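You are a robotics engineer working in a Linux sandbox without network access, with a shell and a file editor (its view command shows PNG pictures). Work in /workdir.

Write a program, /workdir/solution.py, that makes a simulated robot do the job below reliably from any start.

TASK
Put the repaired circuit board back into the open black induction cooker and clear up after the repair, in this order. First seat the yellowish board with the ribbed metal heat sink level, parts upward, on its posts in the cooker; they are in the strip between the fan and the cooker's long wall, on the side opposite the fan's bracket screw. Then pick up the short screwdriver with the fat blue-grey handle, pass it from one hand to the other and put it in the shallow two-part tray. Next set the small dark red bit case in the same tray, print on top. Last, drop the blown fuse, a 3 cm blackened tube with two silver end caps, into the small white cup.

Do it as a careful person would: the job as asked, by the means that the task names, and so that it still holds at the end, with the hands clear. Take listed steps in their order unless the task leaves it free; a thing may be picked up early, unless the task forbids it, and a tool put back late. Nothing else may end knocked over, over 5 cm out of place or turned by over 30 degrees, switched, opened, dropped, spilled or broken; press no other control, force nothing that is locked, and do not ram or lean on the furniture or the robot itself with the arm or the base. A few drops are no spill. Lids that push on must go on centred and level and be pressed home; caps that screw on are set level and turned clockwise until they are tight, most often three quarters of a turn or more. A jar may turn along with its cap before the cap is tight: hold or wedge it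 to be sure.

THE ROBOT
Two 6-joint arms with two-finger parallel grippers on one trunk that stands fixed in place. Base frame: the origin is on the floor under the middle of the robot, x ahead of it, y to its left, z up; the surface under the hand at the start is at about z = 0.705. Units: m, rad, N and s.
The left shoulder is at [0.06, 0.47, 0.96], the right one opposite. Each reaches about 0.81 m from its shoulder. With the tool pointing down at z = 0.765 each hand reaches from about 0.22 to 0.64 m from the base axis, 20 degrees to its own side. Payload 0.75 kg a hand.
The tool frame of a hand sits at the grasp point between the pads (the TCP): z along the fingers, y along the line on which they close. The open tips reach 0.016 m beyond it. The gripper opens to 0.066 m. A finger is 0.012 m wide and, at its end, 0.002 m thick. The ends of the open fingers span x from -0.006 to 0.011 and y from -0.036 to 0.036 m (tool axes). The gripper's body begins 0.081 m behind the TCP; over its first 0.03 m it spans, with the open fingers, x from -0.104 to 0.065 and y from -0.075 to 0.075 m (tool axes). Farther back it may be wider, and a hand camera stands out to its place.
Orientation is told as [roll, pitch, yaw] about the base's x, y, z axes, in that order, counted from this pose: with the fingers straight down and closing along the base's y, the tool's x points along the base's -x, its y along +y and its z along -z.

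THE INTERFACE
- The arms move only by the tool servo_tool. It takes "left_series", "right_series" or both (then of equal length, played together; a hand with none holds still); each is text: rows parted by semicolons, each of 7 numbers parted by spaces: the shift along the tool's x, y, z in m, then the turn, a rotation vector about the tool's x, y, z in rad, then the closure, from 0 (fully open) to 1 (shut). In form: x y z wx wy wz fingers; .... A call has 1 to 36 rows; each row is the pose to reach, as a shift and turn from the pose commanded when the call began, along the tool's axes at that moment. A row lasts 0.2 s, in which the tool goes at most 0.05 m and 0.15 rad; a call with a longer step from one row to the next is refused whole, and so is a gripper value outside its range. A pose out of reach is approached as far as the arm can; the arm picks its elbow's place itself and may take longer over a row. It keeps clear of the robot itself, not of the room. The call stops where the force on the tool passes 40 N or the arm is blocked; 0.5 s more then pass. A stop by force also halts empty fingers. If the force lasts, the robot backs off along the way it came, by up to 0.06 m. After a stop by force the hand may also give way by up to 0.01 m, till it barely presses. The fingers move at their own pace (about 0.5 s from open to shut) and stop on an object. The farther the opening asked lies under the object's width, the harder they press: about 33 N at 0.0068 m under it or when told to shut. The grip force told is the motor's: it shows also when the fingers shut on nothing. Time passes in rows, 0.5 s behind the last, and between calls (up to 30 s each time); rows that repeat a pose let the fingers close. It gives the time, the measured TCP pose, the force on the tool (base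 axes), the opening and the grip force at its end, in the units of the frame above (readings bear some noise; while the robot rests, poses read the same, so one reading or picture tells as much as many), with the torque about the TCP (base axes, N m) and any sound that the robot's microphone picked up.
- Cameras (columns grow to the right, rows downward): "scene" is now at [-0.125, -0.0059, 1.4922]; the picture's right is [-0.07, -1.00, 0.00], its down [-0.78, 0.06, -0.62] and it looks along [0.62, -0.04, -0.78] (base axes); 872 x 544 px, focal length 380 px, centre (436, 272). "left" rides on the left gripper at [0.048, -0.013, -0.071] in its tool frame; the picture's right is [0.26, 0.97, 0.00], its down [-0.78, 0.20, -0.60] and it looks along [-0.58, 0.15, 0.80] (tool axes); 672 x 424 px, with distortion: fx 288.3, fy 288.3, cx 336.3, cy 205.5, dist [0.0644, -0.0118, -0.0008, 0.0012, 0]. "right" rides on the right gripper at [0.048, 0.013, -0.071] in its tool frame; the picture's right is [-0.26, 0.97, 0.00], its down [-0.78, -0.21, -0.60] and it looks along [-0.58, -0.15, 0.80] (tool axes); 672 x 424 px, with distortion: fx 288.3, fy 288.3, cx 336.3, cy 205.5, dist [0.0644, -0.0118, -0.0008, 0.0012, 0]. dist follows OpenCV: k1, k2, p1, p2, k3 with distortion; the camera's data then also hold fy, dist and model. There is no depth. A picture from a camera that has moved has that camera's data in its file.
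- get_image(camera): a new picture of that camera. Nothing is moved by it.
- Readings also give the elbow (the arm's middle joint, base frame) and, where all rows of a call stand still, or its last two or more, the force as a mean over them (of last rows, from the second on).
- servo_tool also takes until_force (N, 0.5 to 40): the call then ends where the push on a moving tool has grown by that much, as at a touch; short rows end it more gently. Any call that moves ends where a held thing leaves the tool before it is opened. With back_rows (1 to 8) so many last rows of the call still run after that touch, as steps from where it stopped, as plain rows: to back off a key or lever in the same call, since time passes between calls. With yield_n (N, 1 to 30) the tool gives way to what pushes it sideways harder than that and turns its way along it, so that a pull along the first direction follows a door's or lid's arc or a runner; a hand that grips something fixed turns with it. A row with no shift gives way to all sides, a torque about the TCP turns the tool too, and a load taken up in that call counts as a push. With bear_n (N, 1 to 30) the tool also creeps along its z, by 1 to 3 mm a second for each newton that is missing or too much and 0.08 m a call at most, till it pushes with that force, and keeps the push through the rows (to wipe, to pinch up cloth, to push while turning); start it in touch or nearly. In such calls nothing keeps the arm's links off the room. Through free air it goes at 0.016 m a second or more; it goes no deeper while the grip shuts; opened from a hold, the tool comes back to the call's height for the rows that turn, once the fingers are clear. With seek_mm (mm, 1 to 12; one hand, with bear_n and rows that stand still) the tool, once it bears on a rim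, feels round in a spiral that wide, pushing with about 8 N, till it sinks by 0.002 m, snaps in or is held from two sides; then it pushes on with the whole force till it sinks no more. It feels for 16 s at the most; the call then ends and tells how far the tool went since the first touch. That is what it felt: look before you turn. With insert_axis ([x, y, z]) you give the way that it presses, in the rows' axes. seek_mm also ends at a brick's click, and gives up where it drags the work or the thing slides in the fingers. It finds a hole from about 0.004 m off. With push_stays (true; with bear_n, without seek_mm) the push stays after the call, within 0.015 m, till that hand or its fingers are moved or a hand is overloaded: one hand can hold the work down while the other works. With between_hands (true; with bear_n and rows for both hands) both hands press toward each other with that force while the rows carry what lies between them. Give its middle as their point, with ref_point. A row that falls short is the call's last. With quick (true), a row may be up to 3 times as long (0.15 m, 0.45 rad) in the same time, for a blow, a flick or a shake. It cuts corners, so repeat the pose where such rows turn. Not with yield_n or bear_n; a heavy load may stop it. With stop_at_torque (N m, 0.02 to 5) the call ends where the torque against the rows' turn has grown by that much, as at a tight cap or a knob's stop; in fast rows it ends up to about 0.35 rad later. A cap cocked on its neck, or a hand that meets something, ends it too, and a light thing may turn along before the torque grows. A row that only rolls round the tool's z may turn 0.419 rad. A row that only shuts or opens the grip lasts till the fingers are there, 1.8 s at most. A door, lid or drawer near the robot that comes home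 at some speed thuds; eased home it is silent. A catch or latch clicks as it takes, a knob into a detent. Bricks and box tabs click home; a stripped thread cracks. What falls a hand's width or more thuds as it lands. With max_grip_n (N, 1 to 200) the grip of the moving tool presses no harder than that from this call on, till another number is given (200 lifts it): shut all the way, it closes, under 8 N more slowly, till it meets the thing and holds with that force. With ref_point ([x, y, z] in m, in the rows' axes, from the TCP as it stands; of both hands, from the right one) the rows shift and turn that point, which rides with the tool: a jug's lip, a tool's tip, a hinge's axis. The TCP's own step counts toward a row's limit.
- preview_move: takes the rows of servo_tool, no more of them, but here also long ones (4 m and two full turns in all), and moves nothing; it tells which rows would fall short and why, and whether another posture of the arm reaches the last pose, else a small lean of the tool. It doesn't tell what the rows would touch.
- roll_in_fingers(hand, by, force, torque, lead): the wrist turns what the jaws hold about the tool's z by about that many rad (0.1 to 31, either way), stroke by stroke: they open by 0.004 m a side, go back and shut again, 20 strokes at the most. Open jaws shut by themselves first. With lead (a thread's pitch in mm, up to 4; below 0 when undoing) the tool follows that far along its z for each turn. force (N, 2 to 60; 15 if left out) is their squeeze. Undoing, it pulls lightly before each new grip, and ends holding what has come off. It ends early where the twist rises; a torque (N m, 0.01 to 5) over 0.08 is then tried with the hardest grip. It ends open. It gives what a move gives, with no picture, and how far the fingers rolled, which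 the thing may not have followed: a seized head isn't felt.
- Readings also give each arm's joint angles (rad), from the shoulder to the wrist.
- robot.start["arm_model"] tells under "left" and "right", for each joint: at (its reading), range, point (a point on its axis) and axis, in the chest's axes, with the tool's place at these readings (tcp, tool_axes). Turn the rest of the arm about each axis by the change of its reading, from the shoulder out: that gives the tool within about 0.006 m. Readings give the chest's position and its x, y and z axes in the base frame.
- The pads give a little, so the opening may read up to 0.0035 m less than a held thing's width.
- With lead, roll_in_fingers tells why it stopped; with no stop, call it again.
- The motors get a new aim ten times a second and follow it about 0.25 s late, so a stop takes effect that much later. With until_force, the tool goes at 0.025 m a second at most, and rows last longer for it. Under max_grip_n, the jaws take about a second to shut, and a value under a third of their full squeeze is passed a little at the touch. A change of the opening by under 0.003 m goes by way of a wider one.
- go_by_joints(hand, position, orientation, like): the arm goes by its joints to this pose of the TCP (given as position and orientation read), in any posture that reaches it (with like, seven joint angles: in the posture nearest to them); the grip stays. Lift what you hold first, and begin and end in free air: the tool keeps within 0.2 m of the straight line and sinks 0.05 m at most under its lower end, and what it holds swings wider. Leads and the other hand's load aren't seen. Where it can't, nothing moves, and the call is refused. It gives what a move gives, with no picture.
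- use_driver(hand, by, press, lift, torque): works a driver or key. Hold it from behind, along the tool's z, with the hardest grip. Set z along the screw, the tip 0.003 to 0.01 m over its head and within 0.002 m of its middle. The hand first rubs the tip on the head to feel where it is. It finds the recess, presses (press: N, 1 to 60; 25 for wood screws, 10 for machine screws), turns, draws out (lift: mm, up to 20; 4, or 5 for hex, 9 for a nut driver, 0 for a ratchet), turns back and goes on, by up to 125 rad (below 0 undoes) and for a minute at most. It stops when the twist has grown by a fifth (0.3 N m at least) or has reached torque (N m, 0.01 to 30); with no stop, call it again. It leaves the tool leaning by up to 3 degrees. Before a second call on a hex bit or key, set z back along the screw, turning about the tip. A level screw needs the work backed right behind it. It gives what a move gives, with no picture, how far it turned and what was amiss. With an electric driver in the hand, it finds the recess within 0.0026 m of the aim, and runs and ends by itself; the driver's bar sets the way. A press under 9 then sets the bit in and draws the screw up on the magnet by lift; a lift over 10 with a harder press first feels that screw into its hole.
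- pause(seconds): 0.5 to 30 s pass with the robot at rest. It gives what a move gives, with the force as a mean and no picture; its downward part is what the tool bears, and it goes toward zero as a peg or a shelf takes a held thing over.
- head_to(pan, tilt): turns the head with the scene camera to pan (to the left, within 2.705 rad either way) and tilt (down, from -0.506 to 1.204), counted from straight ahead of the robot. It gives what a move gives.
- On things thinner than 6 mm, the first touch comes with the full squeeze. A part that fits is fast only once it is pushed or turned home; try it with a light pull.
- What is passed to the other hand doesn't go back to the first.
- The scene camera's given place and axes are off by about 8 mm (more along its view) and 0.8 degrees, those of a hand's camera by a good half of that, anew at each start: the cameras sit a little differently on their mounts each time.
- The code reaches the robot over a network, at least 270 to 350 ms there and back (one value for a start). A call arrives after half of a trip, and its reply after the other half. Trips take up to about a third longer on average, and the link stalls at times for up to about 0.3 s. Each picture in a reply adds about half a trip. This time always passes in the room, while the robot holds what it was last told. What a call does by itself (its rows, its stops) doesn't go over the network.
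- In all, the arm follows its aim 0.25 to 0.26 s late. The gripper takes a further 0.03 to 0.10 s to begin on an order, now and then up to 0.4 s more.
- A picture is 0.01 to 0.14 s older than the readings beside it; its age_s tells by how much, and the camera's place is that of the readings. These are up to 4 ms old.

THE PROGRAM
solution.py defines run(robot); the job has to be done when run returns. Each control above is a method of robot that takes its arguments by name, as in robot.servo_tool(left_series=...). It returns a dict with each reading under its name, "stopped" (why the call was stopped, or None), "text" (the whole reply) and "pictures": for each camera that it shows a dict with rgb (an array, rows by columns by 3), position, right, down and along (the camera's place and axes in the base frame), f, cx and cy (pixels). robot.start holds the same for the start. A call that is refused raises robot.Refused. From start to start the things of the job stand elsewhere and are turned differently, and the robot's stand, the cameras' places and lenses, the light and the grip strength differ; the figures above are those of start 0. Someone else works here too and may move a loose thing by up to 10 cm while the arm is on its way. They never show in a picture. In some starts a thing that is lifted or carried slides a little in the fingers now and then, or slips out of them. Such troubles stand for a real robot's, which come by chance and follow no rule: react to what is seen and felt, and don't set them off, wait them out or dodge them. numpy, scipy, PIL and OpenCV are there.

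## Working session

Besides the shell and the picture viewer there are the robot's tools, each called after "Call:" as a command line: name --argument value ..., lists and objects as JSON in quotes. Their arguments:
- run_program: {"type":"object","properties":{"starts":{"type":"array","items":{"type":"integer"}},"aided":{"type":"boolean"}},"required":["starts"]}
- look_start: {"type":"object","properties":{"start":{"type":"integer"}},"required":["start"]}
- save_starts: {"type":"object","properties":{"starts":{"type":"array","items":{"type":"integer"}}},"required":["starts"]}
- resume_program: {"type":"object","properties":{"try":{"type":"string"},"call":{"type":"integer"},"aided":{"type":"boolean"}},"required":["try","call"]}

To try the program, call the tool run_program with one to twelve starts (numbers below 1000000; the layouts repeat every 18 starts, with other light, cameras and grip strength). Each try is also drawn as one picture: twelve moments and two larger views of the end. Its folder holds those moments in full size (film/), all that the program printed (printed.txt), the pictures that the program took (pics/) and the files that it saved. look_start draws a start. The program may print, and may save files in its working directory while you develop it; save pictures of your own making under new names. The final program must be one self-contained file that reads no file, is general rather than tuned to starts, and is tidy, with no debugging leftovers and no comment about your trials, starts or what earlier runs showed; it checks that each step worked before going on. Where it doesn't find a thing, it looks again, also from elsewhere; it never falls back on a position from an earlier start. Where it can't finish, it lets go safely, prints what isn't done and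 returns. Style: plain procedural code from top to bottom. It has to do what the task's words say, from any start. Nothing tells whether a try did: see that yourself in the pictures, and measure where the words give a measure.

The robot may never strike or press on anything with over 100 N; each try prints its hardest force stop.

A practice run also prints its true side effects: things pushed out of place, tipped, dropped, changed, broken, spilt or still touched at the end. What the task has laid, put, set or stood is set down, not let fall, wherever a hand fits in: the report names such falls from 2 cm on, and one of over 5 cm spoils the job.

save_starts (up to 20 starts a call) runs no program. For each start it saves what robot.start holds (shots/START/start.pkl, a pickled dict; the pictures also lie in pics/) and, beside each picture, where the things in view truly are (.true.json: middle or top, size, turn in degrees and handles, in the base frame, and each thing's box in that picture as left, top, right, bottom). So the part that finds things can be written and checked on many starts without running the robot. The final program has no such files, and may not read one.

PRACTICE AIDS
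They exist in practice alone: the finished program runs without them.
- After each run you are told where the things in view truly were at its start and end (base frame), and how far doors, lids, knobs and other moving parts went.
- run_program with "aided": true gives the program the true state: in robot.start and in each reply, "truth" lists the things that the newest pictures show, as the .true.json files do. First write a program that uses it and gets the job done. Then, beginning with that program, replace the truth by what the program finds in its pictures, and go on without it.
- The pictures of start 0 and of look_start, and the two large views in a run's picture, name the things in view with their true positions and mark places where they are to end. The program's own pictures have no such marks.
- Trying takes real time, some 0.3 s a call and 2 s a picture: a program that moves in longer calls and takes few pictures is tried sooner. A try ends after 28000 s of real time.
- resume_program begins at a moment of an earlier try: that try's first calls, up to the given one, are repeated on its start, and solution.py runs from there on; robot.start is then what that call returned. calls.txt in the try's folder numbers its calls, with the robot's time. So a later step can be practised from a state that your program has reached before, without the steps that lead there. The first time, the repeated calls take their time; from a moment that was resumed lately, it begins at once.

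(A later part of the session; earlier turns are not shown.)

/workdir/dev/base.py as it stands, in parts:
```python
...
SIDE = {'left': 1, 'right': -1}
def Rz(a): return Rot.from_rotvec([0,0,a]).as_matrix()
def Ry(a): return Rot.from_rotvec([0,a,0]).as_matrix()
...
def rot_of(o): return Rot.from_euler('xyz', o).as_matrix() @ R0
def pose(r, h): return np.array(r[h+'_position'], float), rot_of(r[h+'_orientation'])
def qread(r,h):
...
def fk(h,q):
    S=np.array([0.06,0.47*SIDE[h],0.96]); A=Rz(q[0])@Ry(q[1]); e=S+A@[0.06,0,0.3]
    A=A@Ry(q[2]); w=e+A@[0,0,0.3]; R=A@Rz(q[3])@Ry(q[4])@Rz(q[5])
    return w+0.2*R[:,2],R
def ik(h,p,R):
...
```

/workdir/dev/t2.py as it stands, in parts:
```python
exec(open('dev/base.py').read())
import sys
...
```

View /workdir/dev/v2.png

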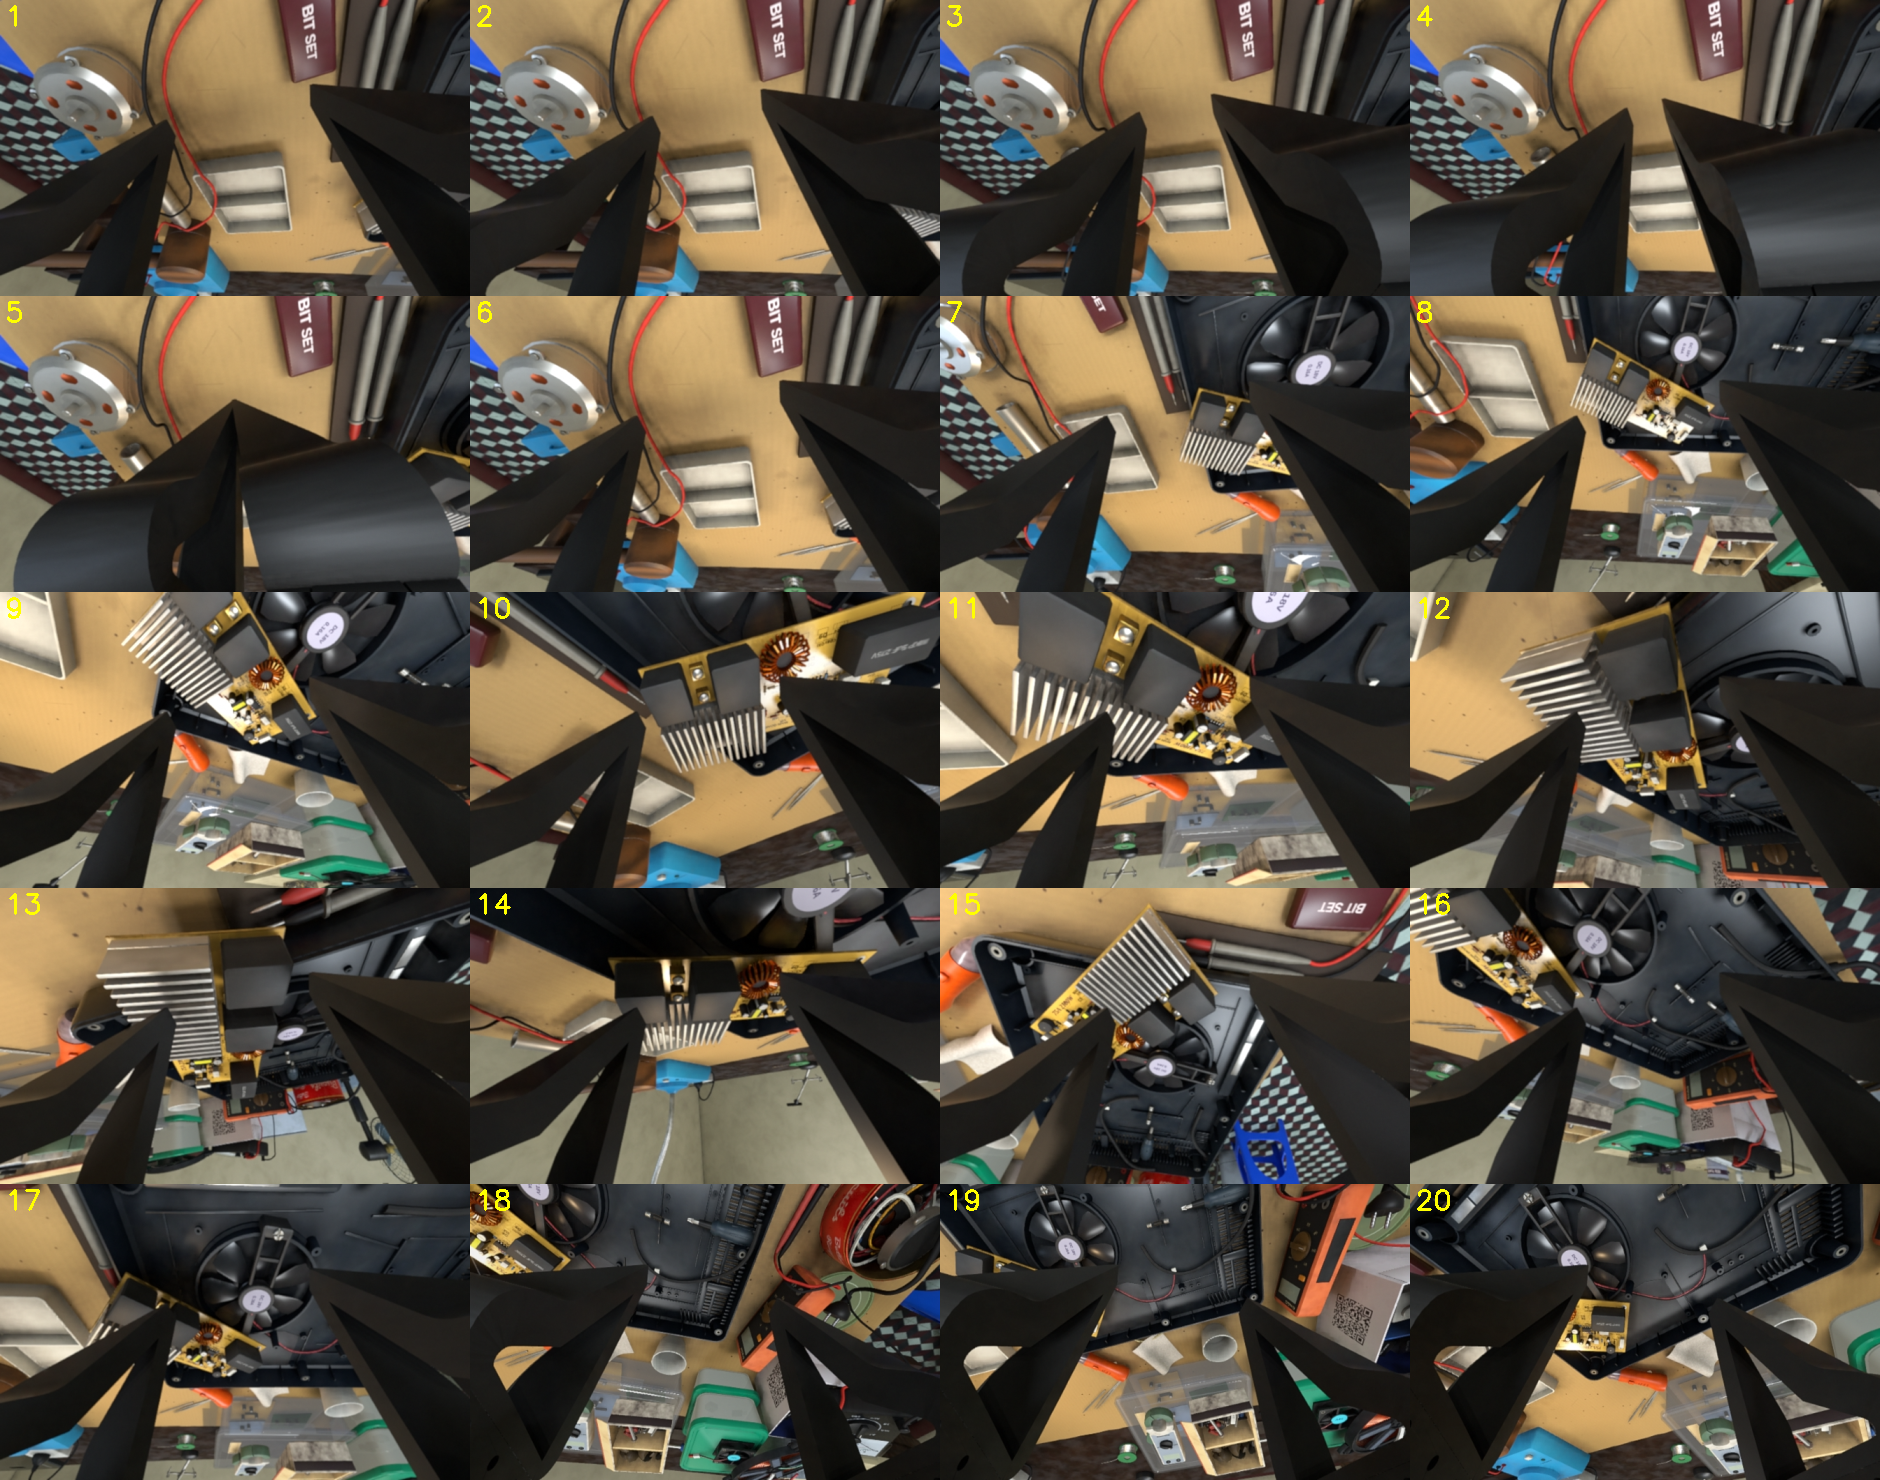

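View /workdir/dev/v.png

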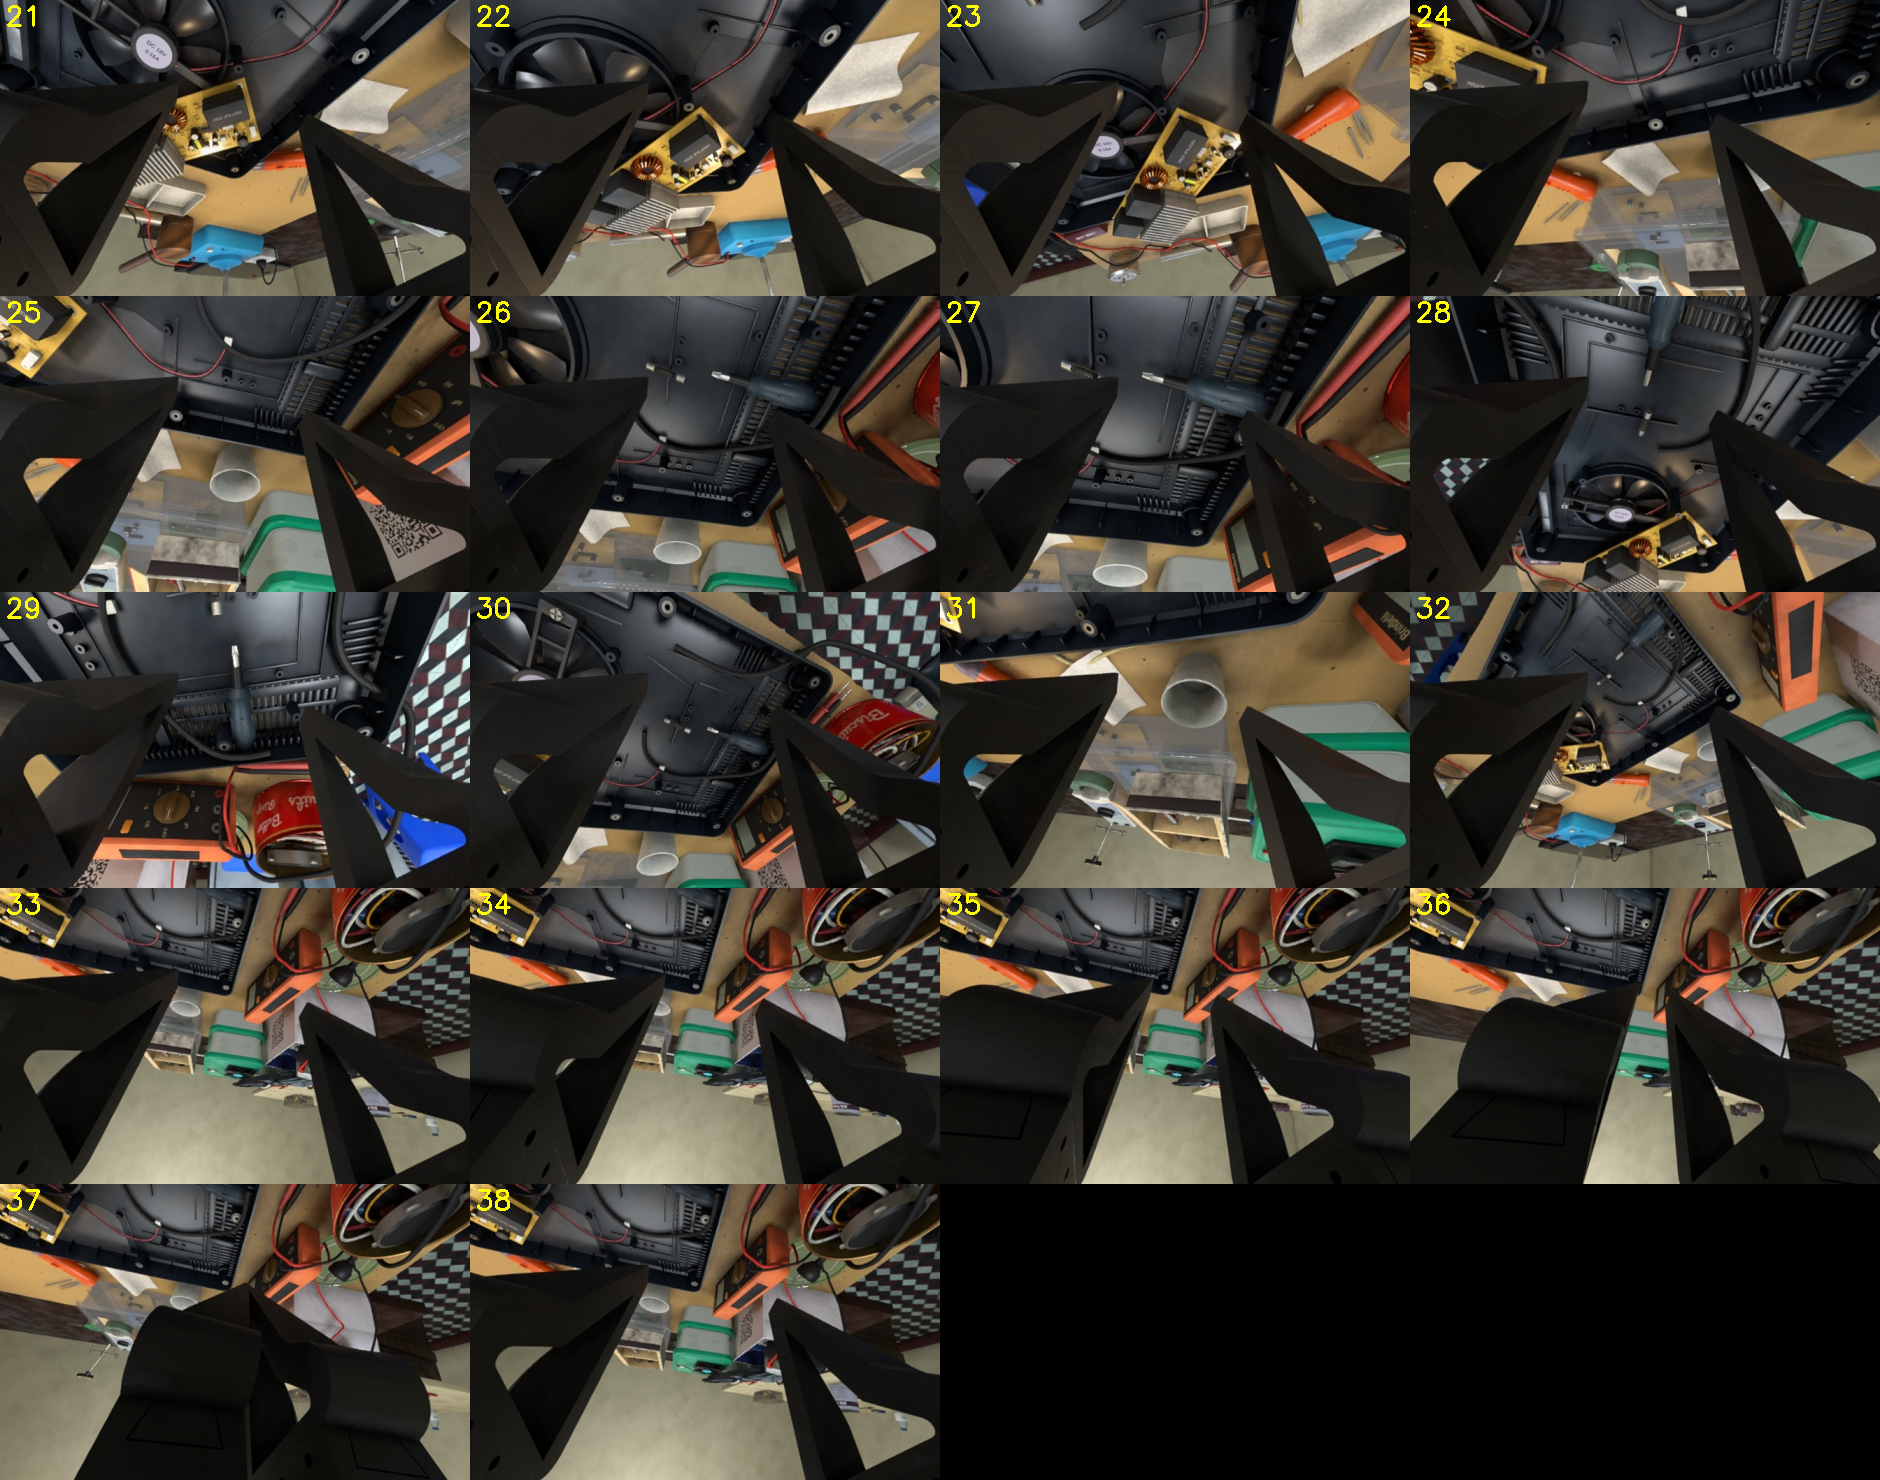

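```bash
cd /workdir; cat > dev/sfm.py <<'E'
exec(open('dev/base.py').read())
import sys
from scipy.optimize import least_squares
from scipy.sparse import lil_matrix
np.set_printoptions(precision=1,suppress=True,linewidth=200)
log,pics=pickle.load(open('runs/004_start2/log.pkl','rb'))
ids=[1]+list(range(7,34))
K=np.array([[288.3,0,336.3],[0,288.3,205.5],[0,0,1]]); D=np.array([0.0644,-0.0118,-0.0008,0.0012,0])
sift=cv2.SIFT_create(4000,contrastThreshold=0.015)
F={};P={}
for i in ids:
    p=pics[i][1]; g=cv2.cvtColor(p['rgb'],cv2.COLOR_RGB2GRAY)
    g=(255*(g/255.)**0.6).astype(np.uint8)
    k,d=sift.detectAndCompute(g,None); d=np.sqrt(d/d.sum(1,keepdims=True))
    uv=np.array([a.pt for a in k]); n=cv2.undistortPoints(uv[:,None],K,D)[:,0]
    F[i]=(uv,n,d); P[i]=(np.array(p['position']),Rot.from_matrix(np.c_[p['right'],p['down'],p['along']]).as_matrix())
def tri(obs):
    A=np.zeros((3,3));b=np.zeros(3)
    for i,k in obs:
        d=P[i][1]@np.r_[F[i][1][k],1]; d/=np.linalg.norm(d); M=np.eye(3)-np.outer(d,d); A+=M; b+=M@P[i][0]
    return np.linalg.solve(A+1e-9*np.eye(3),b)
def err(X,i,k):
    c=P[i][1].T@(X-P[i][0]); return 288*np.linalg.norm(c[:2]/c[2]-F[i][1][k]) if c[2]>0.04 else 1e3
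bf=cv2.BFMatcher(); M={}
for a in ids:
  for b in ids:
    if b<=a: continue
    m=[(x.queryIdx,x.trainIdx) for x,y in bf.knnMatch(F[a][2],F[b][2],k=2) if x.distance<0.8*y.distance and np.linalg.norm(F[a][0][x.queryIdx]-F[b][0][x.trainIdx])>4]
    M[a,b]=m
pickle.dump((F,M),open('dev/feat.pkl','wb'))
P0=dict(P)
for thr in (14,8,4,2):
    par={}
    def find(x):
        while par.setdefault(x,x)!=x: x=par[x]
        return x
    for (a,b),m in M.items():
        ok=[]
        for x,y in m:
            X=tri([(a,x),(b,y)])
            if max(err(X,a,x),err(X,b,y))<thr and 0.65<X[2]<0.95 and 0.15<X[0]<1.1:
                if abs(X[0]-0.49)<0.1 and abs(X[1]+0.04)<0.11 and X[2]>0.725 and not (b<12 or a>=15): continue
                ok.append((x,y))
        if thr>5:
            if len(ok)<10: continue
            E,inl=cv2.findEssentialMat(F[a][1][[o[0] for o in ok]],F[b][1][[o[1] for o in ok]],np.eye(3),cv2.RANSAC,0.999,1.0/288)
            ok=[o for o,f in zip(ok,inl.ravel()) if f]
            if len(ok)<9: continue
        for x,y in ok: par[find((a,x))]=find((b,y))
    T={}
    for x in list(par): T.setdefault(find(x),[]).append(x)
    T=[t for t in T.values() if len(t)>=3 and len({i for i,k in t})==len(t)]
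    X=np.array([tri(t) for t in T]); g=[max(err(x,*o) for o in t)<2.5*thr for x,t in zip(X,T)]
    T=[t for t,f in zip(T,g) if f]; X=X[g]
    ci=np.array([ids.index(i) for t in T for i,k in t]); pi=np.array([j for j,t in enumerate(T) for o in t]); ob=np.array([F[i][1][k] for t in T for i,k in t])
    n=len(ids); C0=np.array([P0[i][0] for i in ids]); Q0=np.array([P0[i][1] for i in ids])
    x=np.r_[np.array([np.r_[P[i][0]-P0[i][0],Rot.from_matrix(P[i][1]@P0[i][1].T).as_rotvec()] for i in ids]).ravel(),X.ravel()]
    def res(x):
        c=x[:6*n].reshape(n,6); X=x[6*n:].reshape(-1,3); R=Rot.from_rotvec(c[:,3:]).as_matrix()@Q0
        v=np.einsum('nji,nj->ni',R[ci],X[pi]-C0[ci]-c[ci,:3])
        return np.r_[(288*(v[:,:2]/v[:,2:]-ob)).ravel(),(c/np.array([.02]*3+[.1]*3)).ravel()]
    J=lil_matrix((2*len(ci)+6*n,len(x)),dtype=int)
    for r in range(2):
        for k in range(6): J[2*np.arange(len(ci))+r,6*ci+k]=1
        for k in range(3): J[2*np.arange(len(ci))+r,6*n+3*pi+k]=1
    J[2*len(ci)+np.arange(6*n),np.arange(6*n)]=1
    from scipy.optimize._numdiff import approx_derivative,group_columns
    import scipy.sparse as sp, scipy.sparse.linalg as spl
    J=J.tocsr(); gr=group_columns(J)
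    for it in range(25):
        r=res(x); Jm=approx_derivative(res,x,method='2-point',abs_step=1e-7,sparsity=(J,gr)); s=max(0.5,thr*0.8**it)
        w=1/(1+(r/s)**2); w[2*len(ci):]=1
        H=(Jm.T@sp.diags(w)@Jm); x=x-spl.spsolve((H+sp.diags(1e-5*H.diagonal()+1)).tocsc(),Jm.T@(w*r))
    c=x[:6*n].reshape(n,6)
    for j,i in enumerate(ids): P[i]=(P0[i][0]+c[j,:3],Rot.from_rotvec(c[j,3:]).as_matrix()@P0[i][1])
    print(thr,len(T),np.median(abs(res(x)[:2*len(ci)])),np.bincount(ci,minlength=n))
for j,i in enumerate(ids): print(i,1000*c[j,:3],np.degrees(c[j,3:]))
pickle.dump((P,x[6*n:].reshape(-1,3)),open('dev/sfm.pkl','wb'))
E
time python3 dev/sfm.py
```

```text
14 512 0.13269082791922315 [  2  56  85  79  52  74  34  13   0   5  76  63 115 154 147 119  99  69 124 129  70  54  57  19  68  43 100  52]
8 520 0.1332213155677282 [  5  60  85  77  56  73  37  14   0   0  84  63 117 158 149 117 100  63 129 145  69  58  51  22  72  46  98  51]
4 612 0.14584769550113252 [ 11  77 108 100  66  92  50  18   2   2 108  87 128 168 165 137 114  71 141 145  91  66  63  30  81  52 107  65]
2 596 0.13981641555758584 [  9  71 101  95  66  84  47  18   0   4 106  84 133 171 167 137 111  68 137 143  91  67  60  27  77  51 110  65]
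1 [-2.  -6.8 -1.6] [-3.7  1.1  1.7]
7 [ 2.8 -3.8 -9.6] [-4.8 -0.1  0.5]
8 [ 5.  -3.4 -9. ] [-4.7 -0.3 -0.6]
9 [ 4.2 -2.5 -8.2] [-4.5  0.3  0.2]
10 [  1.3  -2.5 -13.7] [-5.   0.3  0.6]
11 [  2.7  -2.1 -11. ] [-4.6  0.3  0.5]
12 [ 4.1 -1.7 -8.4] [-4.   1.1  1.4]
13 [-10.8  14.5 -10.3] [-2.3  3.   2.2]
14 [ 0. -0.  0.] [-0. -0.  0.]
15 [-5.7 10.4 -8. ] [-3.3 -3.6  1.8]
16 [ 6.8 -1.9 -7. ] [-4.2 -0.9 -0.3]
17 [ 5.1 -2.8 -9.4] [-4.6 -0.7  0.4]
18 [ 1.5 -1.5  7.5] [ 0.8 -0.  -0.8]
19 [ 0.5 -2.1  7. ] [ 0.6 -0.1 -0.9]
20 [-2.  -0.7  6.3] [ 0.4  0.  -0.8]
21 [-4.   1.3  5.2] [ 0.2  0.1 -0.8]
22 [-4.6  3.3  4. ] [ 0.   0.1 -0.9]
23 [-3.2  3.9  4.4] [ 0.   0.4 -0.9]
24 [-1.8 -1.   5.5] [ 0.5 -0.  -0.8]
25 [ 0.4 -2.2  5.7] [ 0.9 -0.  -0.8]
26 [-0.5 -0.6  5.8] [ 0.8 -0.2 -0.9]
27 [-0.7 -0.7  5.4] [ 1.1 -0.4 -0.9]
28 [-1.8  3.3  5.9] [-0.   0.1 -0.9]
29 [ 4.3 -0.8  6.1] [ 1.5  0.8 -0.7]
30 [ 0.9 -2.3  5.5] [ 1.   0.1 -0.9]
31 [-0.5 -0.3  6.4] [ 0.5  0.2 -0.8]
32 [-0.7  2.7  7.5] [ 0.3 -0.  -0.9]
33 [-1.6  0.3  7.9] [ 0.8 -0.1 -0.7]
real	1m20.781s
user	1m37.625s
sys	0m1.751s
```

```bash
cd /workdir; cat > dev/tools.py <<'E'
exec(open('/workdir/dev/base.py').read())
np.set_printoptions(precision=4,suppress=True,linewidth=200)
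K=np.array([[288.3,0,336.3],[0,288.3,205.5],[0,0,1]]); D=np.array([0.0644,-0.0118,-0.0008,0.0012,0])
def proj(P,X):
    c=(np.asarray(X,float)-P[0])@P[1]; z=np.maximum(c[...,2],1e-6); x=c[...,0]/z; y=c[...,1]/z; r=x*x+y*y
    k=1+D[0]*r+D[1]*r*r
    u=288.3*(x*k+2*D[2]*x*y+D[3]*(r+2*x*x))+336.3; v=288.3*(y*k+D[2]*(r+2*y*y)+2*D[3]*x*y)+205.5
    bad=(r>3)|(c[...,2]<0.01)
    return np.stack([np.where(bad,-1e4,u),np.where(bad,-1e4,v)],-1)
def ray(P,uv):
    n=cv2.undistortPoints(np.array(uv,float).reshape(-1,1,2),K,D)[0,0]; d=P[1]@np.r_[n,1]; return d/np.linalg.norm(d)
def tri(obs):
    A=np.zeros((3,3));b=np.zeros(3)
    for P,uv in obs:
        d=ray(P,uv); M=np.eye(3)-np.outer(d,d); A+=M; b+=M@P[0]
    X=np.linalg.solve(A,b); return X,[round(float(np.linalg.norm(proj(P,X)-uv)),1) for P,uv in obs]
def ortho(im,P,o,ex,ey,xr,yr,res,grid=0.01,gamma=1):
    xs=np.arange(xr[0],xr[1],res); ys=np.arange(yr[1],yr[0],-res)
    X=np.array(o)+xs[None,:,None]*np.array(ex)+ys[:,None,None]*np.array(ey); uv=proj(P,X).astype(np.float32)
    out=cv2.remap(np.ascontiguousarray(im[:,:,::-1]),uv[...,0],uv[...,1],cv2.INTER_CUBIC)
    out=(255*(out/255.)**gamma).astype(np.uint8)
    if grid:
        for g in np.arange(np.ceil(xr[0]/grid-1e-6),xr[1]/grid)*grid:
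            c=int(round((g-xr[0])/res)); 
            cv2.putText(out,'%d'%round(g*1000),(c-10,12),0,0.4,(0,255,255),1)
            for g2 in np.arange(np.ceil(yr[0]/grid-1e-6),yr[1]/grid)*grid:
                r=int(round((yr[1]-g2)/res)); cv2.drawMarker(out,(c,r),(0,255,0),cv2.MARKER_CROSS,4)
                if abs(g-xr[0])<grid-1e-6: cv2.putText(out,'%d'%round(g2*1000),(2,r+4),0,0.4,(0,255,255),1)
    return out
def tile(ims,cols,path='/workdir/dev/v.png'):
    ims=list(ims); H=max(i.shape[0] for i in ims); W=max(i.shape[1] for i in ims)
    ims=[cv2.copyMakeBorder(i,0,H-i.shape[0],0,W-i.shape[1],0) for i in ims]
    while len(ims)%cols: ims.append(0*ims[0])
    cv2.imwrite(path,np.vstack([np.hstack(ims[i:i+cols]) for i in range(0,len(ims),cols)]))
E
cat > dev/t3.py <<'E'
exec(open('dev/tools.py').read())
log,pics=pickle.load(open('runs/004_start2/log.pkl','rb')); P,X=pickle.load(open('dev/sfm.pkl','rb'))
tile([ortho(pics[i][1]['rgb'],P[i],[0.448,0.084,0.742],Rz(np.radians(2))[:,0],Rz(np.radians(2))[:,1],(-0.17,0.17),(-0.21,0.21),0.0006,0.02,0.6) for i in (15,16,19,20,28,30)],3)
E
python3 dev/t3.py
```

```text
(no output)
```

View /workdir/dev/v.png

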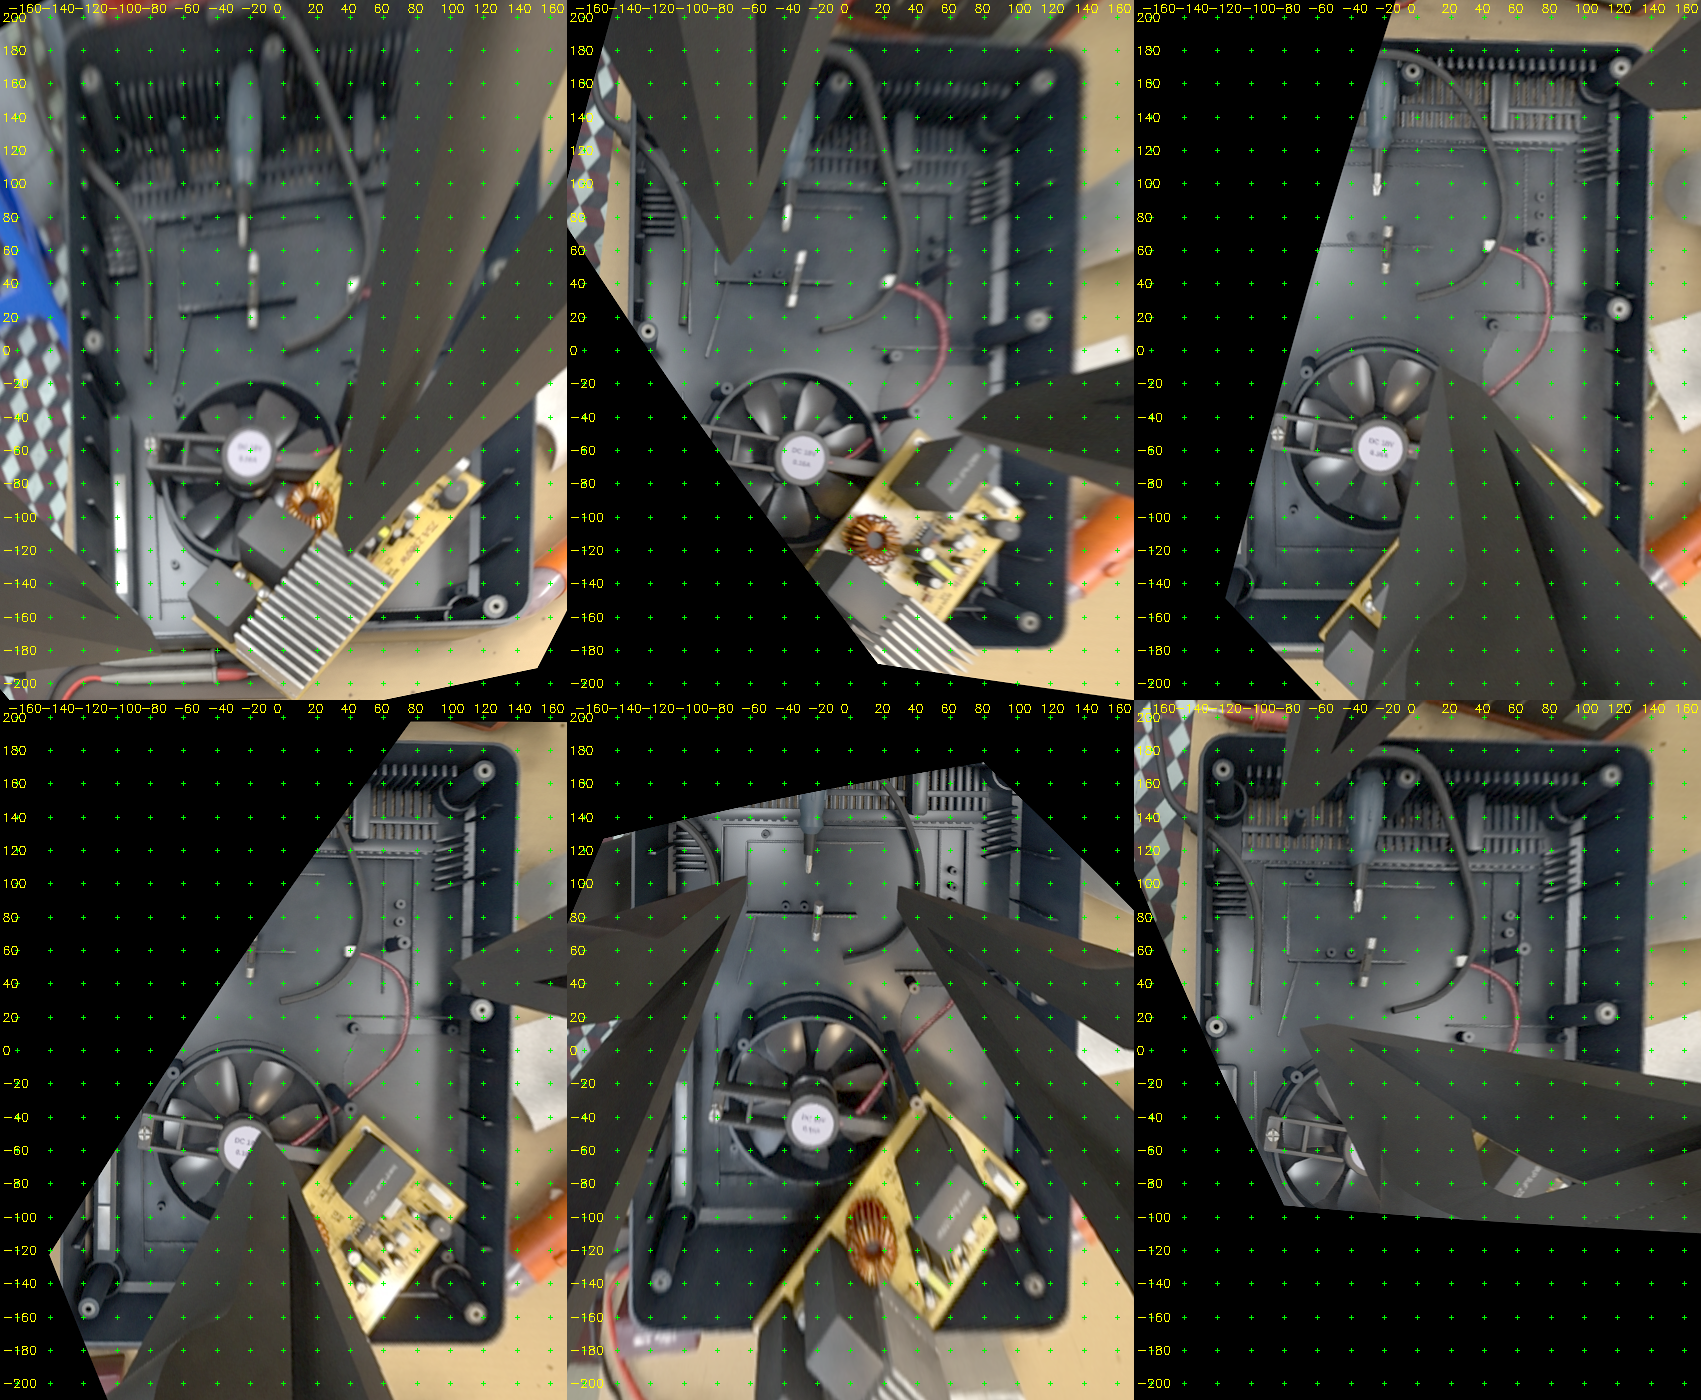

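```bash
cd /workdir; cat > dev/t4.py <<'E'
exec(open('dev/tools.py').read())
log,pics=pickle.load(open('runs/004_start2/log.pkl','rb')); P,X=pickle.load(open('dev/sfm.pkl','rb'))
A=Rz(np.radians(2)); o=np.array([0.448,0.084,0.742])
seeds={'FL':{16:(115,161),19:(122,169),20:(120,168),30:(117,165)},'FM':{16:(112,18),19:(122,25),20:(119,25),30:(114,22)},'FR':{15:(127,-154),16:(107,-163),20:(115,-158)},
'NR':{20:(-118,-155),28:(-114,-139)},'NM':{15:(-115,6),16:(-122,11),30:(-121,14)},'NL':{15:(-115,163),30:(-117,168)},'LM':{19:(-3,167),30:(-6,164),16:(-8,161)},
'fan':{15:(-21,-62),16:(-29,-66),19:(-22,-59),28:(-22,-45)},'screw':{15:(-80,-56),19:(-84,-51),20:(-84,-50),28:(-81,-38),30:(-87,-51)}}
rad={'fan':0.0135,'screw':0.004}
L={};crops=[]
for n,s in seeds.items():
    X,e=tri([(P[i],proj(P[i],o+A@[x/1e3,y/1e3,0])) for i,(x,y) in s.items()])
    r=rad.get(n,0.0045)
    for it in range(4):
        obs=[];row=[]
        for i in P:
            if i in (1,12,13,14): continue
            uv=proj(P[i],X)
            if not(12<uv[0]<660 and 12<uv[1]<412): continue
            res=r/12
            im=ortho(pics[i][1]['rgb'],P[i],X,[1,0,0],[0,1,0],(-24*res,24.5*res),(-24.5*res,24*res),res,0)
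            g=im.astype(float).min(2); yy,xx=np.mgrid[-24:25,-24:25]; rr=np.hypot(xx,yy)
            fg=np.percentile(g[rr<12],70); bg=np.median(g[(rr>15)&(rr<18)])
            if fg<1.6*bg+10: continue
            w=np.clip((g-bg)/(fg-bg)*3-1,0,1)*(rr<17); 
            m=cv2.morphologyEx(w,cv2.MORPH_CLOSE,cv2.getStructuringElement(cv2.MORPH_ELLIPSE,(13,13)))
            if m.sum()<200: continue
            c=np.array([(m*xx).sum(),-(m*yy).sum(),0])/m.sum()*res
            obs.append((P[i],proj(P[i],X+c))); row.append(im)
        X,e=tri(obs)
        for k in range(3):
            obs2=[a for a in obs if np.linalg.norm(proj(a[0],X)-a[1])<max(0.6,2*np.median(e))]; X,e=tri(obs2)
    L[n]=X; print(n,(X-o)@A,e); crops+= (row+[0*row[0]]*20)[:20]
tile([cv2.resize(c,None,fx=1.6,fy=1.6) for c in crops],20); pickle.dump(L,open('dev/L.pkl','wb'))
E
python3 dev/t4.py
```

```text
FL [ 0.1264  0.172  -0.0078] [0.1, 0.4, 0.2, 0.3, 0.2, 0.2, 0.2]
FM [ 0.1264  0.0232 -0.0097] [0.1, 0.1, 0.1, 0.2, 0.1, 0.4, 0.1, 0.3, 0.5]
FR [ 0.1243 -0.1695 -0.0122] [0.1, 0.2, 0.4, 0.3, 0.2, 0.1, 0.2, 0.2, 0.3, 0.2, 0.2]
NR [-0.1207 -0.165  -0.0112] [0.8, 1.3, 1.0, 0.5]
NM [-0.1199  0.0154 -0.0072] [2.0, 0.3, 2.4, 1.3]
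NL [-0.1172  0.1704 -0.0031] [0.3, 0.7, 1.0]
LM [-0.0025  0.1686 -0.0061] [0.3, 0.5, 0.8, 0.0, 0.1, 0.5, 0.7]
fan [-0.0215 -0.0634 -0.011 ] [0.6, 0.4, 0.8, 0.4, 1.1, 0.6, 0.6, 1.1]
screw [-0.0852 -0.0539 -0.0091] [0.8, 0.7, 0.6, 0.6]
```

View /workdir/dev/v.png

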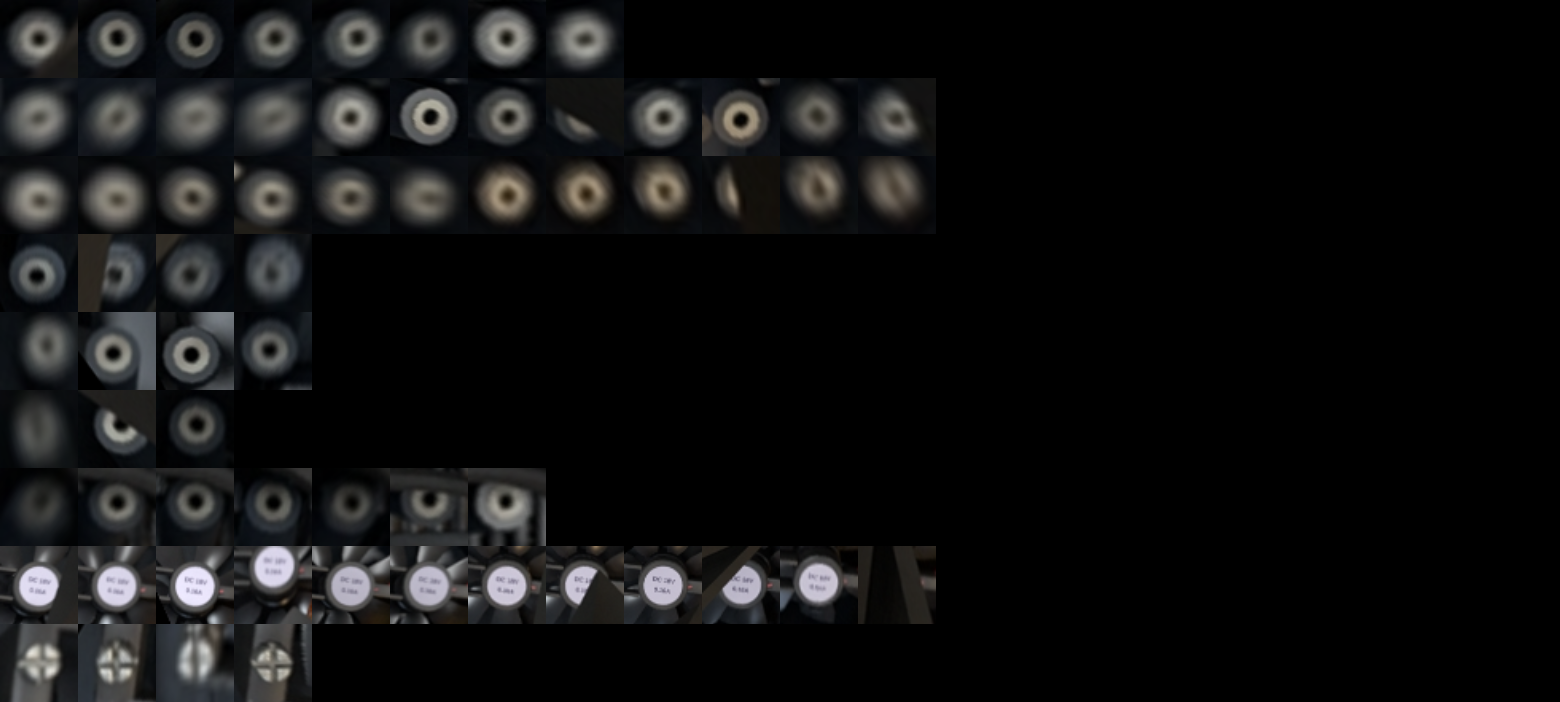

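```bash
cd /workdir; cat > dev/t5.py <<'E'
exec(open('dev/tools.py').read())
from scipy.optimize import least_squares
np.set_printoptions(precision=1)
log,pics=pickle.load(open('runs/004_start2/log.pkl','rb')); P,X=pickle.load(open('dev/sfm.pkl','rb'))
ids=[i for i in P if i not in (1,12,13,14)]
M={}
for h in SIDE:
    i=[i for i in ids if pics[i][0]==h][0]; p,R=pose(pics[i][2],h); c=pics[i][1]
    M[h]=(R.T@(c['position']-p),R.T@Rot.from_matrix(np.c_[c['right'],c['down'],c['along']]).as_matrix()); print(1000*M[h][0]); print(np.round(M[h][1],4).tolist())
def torque(h,q):
    A=Rz(q[0])@Ry(q[1]); e=A@[0.06,0,0.3]; ax=Rz(q[0])[:,1]; B=A@Ry(q[2]); w=e+B@[0,0,0.3]; C=B@Rz(q[3]); R=C@Ry(q[4])@Rz(q[5])
    ms=[(0.8,e*0.7),(0.7,(e+w)/2),(0.7,w+R@[-0.02,0,0.1])]; g=np.array([0,0,-9.8])
    t=lambda o,a,k: sum(np.cross(p-o,m*g)@a for m,p in ms[k:])
    return np.array([0,t(0,ax,0),t(e,ax,1),t(w,B[:,2],2),t(w,C[:,1],2),t(w,R[:,2],2)])
Q={}
for i in ids:
    h=pics[i][0]; c=pics[i][1]; R=Rot.from_matrix(np.c_[c['right'],c['down'],c['along']]).as_matrix()@M[h][1].T; Q[i]=ik(h,c['position']-R@M[h][0],R)
def model(x,i,use):
    h=pics[i][0]; y=x[7:].reshape(2,-1)[0 if h=='left' else 1]; q=Q[i]; t=torque(h,q)
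    p,R=fk(h,q+y[:6]+use[0]*y[12:18]*t+use[1]*y[18:24]*np.tanh(t/0.05)); S0=np.array([0.06,0.47*SIDE[h],0.96])
    Bm=Rot.from_rotvec(use[2]*y[24:27]).as_matrix(); p=S0+Bm@(p-S0)+use[2]*y[27:30]; R=Bm@R
    return p+R@(M[h][0]+y[6:9]),R@Rot.from_rotvec(y[9:12]).as_matrix()@M[h][1]
sig=np.r_[[.05]*3,[.1]*3,.05,np.tile(np.r_[[.04]*6,[.004]*3,[.008]*3,[.01]*3,[.04]*3,[.01]*6,[.01]*3,[.005]*3],2)]
def res(x,use,show=0):
    G=Rot.from_rotvec(x[3:6]).as_matrix(); o=np.array([0.45,0.05,0.74]); out=[]
    for i in ids:
        p,R=model(x,i,use); e=np.r_[(o+x[:3]+(1+x[6])*G@(P[i][0]-o)-p)/0.0005,Rot.from_matrix(G@P[i][1]@R.T).as_rotvec()/0.002]; out.append(e)
        if show: print(i,e[:3]*0.5,e[3:]*2)
    return np.r_[np.ravel(out),x/sig]
for use in [(0,0,0),(1,0,0),(1,1,0),(0,0,1),(1,1,1)]:
    s=least_squares(res,np.zeros(67),args=(use,),x_scale=sig,loss='soft_l1'); e=s.fun[:6*len(ids)].reshape(-1,6)
    print(use,round(s.cost),e[:,:3].std()*0.5,e[:,3:].std()*2); print(1000*s.x[:7]); print(1000*s.x[7:].reshape(2,-1))
res(s.x,use,1)
E
python3 dev/t5.py
```

```text
[ 47.8 -13.1 -70.7]
[[0.2559, -0.7761, -0.5764], [0.9667, 0.2049, 0.1533], [-0.0008, -0.5964, 0.8027]]
[ 47.1  12.3 -71.3]
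[[-0.2555, -0.7764, -0.5761], [0.9668, -0.2054, -0.1519], [-0.0004, -0.5958, 0.8031]]
(0, 0, 0) 124 1.2747291784124324 8.528980710733276
[-2.1 -6.6  4.1 -8.9 -9.1  5.2 -6.2]
[[-10.7   1.4  -5.2   1.    4.1  -2.    0.6  -3.6  -7.2  -5.   -9.1   0.4   0.    0.    0.    0.    0.    0.    0.   -0.    0.    0.    0.   -0.    0.   -0.   -0.    0.    0.   -0. ]
 [ 10.4   7.4  -5.4 -56.6  58.9  12.2  -3.4  -2.6   4.1  12.3  -3.3   0.8   0.    0.    0.    0.    0.    0.    0.    0.    0.    0.    0.    0.    0.    0.    0.    0.    0.    0. ]]
(1, 0, 0) 116 1.1706975492746015 9.126204759104013
[-2.9 -7.5  4.2 -8.5 -9.6  2.8 -6.1]
[[-12.9   1.4  -0.9   1.7   4.6  -2.1   0.6  -3.6  -7.3  -5.1  -9.2   0.4  -0.    0.   -1.7   1.1   0.9  -4.8   0.    0.    0.    0.    0.    0.    0.   -0.   -0.    0.    0.   -0. ]
 [ 12.7  12.9 -22.6 -55.3  56.7  16.7  -3.3  -3.5   5.1   9.4  -6.7   1.   -0.   -0.9   5.4 -18.8  38.1  13.5   0.    0.    0.    0.    0.    0.    0.    0.    0.    0.    0.    0. ]]
(1, 1, 0) 116 1.2005406025349528 8.741186843697603
[-2.8 -7.5  4.4 -8.8 -9.9  2.9 -6.3]
[[-12.8   1.1  -1.7   1.7   4.8  -2.    0.6  -3.6  -7.2  -5.   -9.1   0.4  -0.   -0.   -1.4   1.5   4.6  -0.1  -0.    0.1  -0.1  -0.1  -1.   -0.6   0.    0.    0.    0.    0.   -0. ]
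 [ 12.9  12.4 -22.7 -56.3  54.9  16.4  -3.3  -3.6   5.   10.3  -5.9   1.   -0.   -1.    5.8 -40.7  40.2   2.5   0.    0.7  -1.2   3.2   0.5   3.6   0.    0.    0.    0.    0.    0. ]]
(0, 0, 1) 120 1.1891983529552528 8.866074612538707
[ -2.3 -10.7   9.7 -11.6  -9.5   2.1  -6.8]
[[-12.1   3.   -4.5   1.7   3.6  -1.3   0.6  -3.6  -6.9  -5.1  -9.2   0.4  -0.    0.   -0.   -0.    0.   -0.   -0.    0.   -0.   -0.    0.   -0.   -4.2  -1.4  -0.7   0.7  -2.7   4.7]
 [  3.1 -18.2  10.3 -55.6  65.9   7.6  -3.2  -3.2  -1.   10.1  -4.9   0.7  -0.   -0.   -0.   -0.   -0.   -0.   -0.   -0.   -0.    0.    0.   -0.   -7.1   1.6   0.2  -0.7   2.9  -4.9]]
(1, 1, 1) 112 1.101683777194579 8.697139530687796
[ -2.2 -10.3  10.7  -9.7 -12.9   2.1  -7.3]
[[-12.    3.8  -3.1   2.    4.4  -1.3   0.6  -3.6  -6.8  -5.   -9.3   0.4  -0.   -0.1  -0.7   3.5   4.8  -0.3  -0.    0.2  -0.2  -0.2  -1.1  -0.8  -2.6  -4.8  -0.7   0.   -2.8   5.1]
 [  7.3 -23.1 -15.6 -55.2  59.5  11.3  -3.5  -4.6   0.3  10.2  -6.9   0.9   0.   -0.7   8.9 -49.1  35.5   2.6  -0.   -1.3  -0.9   3.9   0.5   3.7 -12.9   6.    0.4   0.    2.9  -5.4]]
7 [-0.4  0.4  0.5] [-2.6  0.6 -2.9]
8 [-0.  -0.1  0.2] [ 1.   0.3 -3.5]
9 [ 0.1 -1.3  0.7] [ 0.1  2.3 -0.2]
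10 [ 1.4  1.2 -0.4] [-2.9 -1.8  0.2]
11 [-0.1 -0.2 -0.2] [ 1.6 -1.2  1.5]
15 [-7.8  3.4 -0.3] [  0.5 -69.8  19.3]
16 [ 0.2 -1.6 -0.2] [1.7 1.9 0.4]
17 [ 0.2 -0.1  0. ] [-1.   0.6  0.2]
18 [-0.2  0.1  0.1] [-0.5  0.1 -0.1]
19 [ 0.2  0.2 -0.1] [ 0.1  1.2 -0.6]
20 [ 0.1 -0.1 -0.1] [0.2 1.9 0.2]
21 [ 0.2 -0.1  0.2] [0.3 1.  0.1]
22 [-0.2 -0.1 -0. ] [-0.1 -2.  -0.8]
23 [-0.2  0.2  0.1] [ 1.1 -0.1  0.3]
24 [0.2 0.2 0.3] [-0.9  1.5 -0.4]
25 [-0.2  0.1  0. ] [0.2 0.2 0.2]
26 [-0.5  0.3 -0.3] [-0.1 -3.1 -0.2]
27 [-0.9 -0.2 -0.7] [ 5.  -7.1 -0. ]
28 [-0.2 -0.1 -0.6] [-0.5 -2.7  0.2]
29 [ 0.5 -1.   0.8] [5.7 2.  3.5]
30 [ 0.3 -0.4 -0.2] [ 0.1 -0.1  0.9]
31 [0.4 0.4 1. ] [-2.1  3.5 -0.6]
32 [ 0.3 -0.1 -0.5] [-0.1 -1.  -0.7]
33 [0.  0.2 0.4] [-0.6  0.2 -1.4]
```

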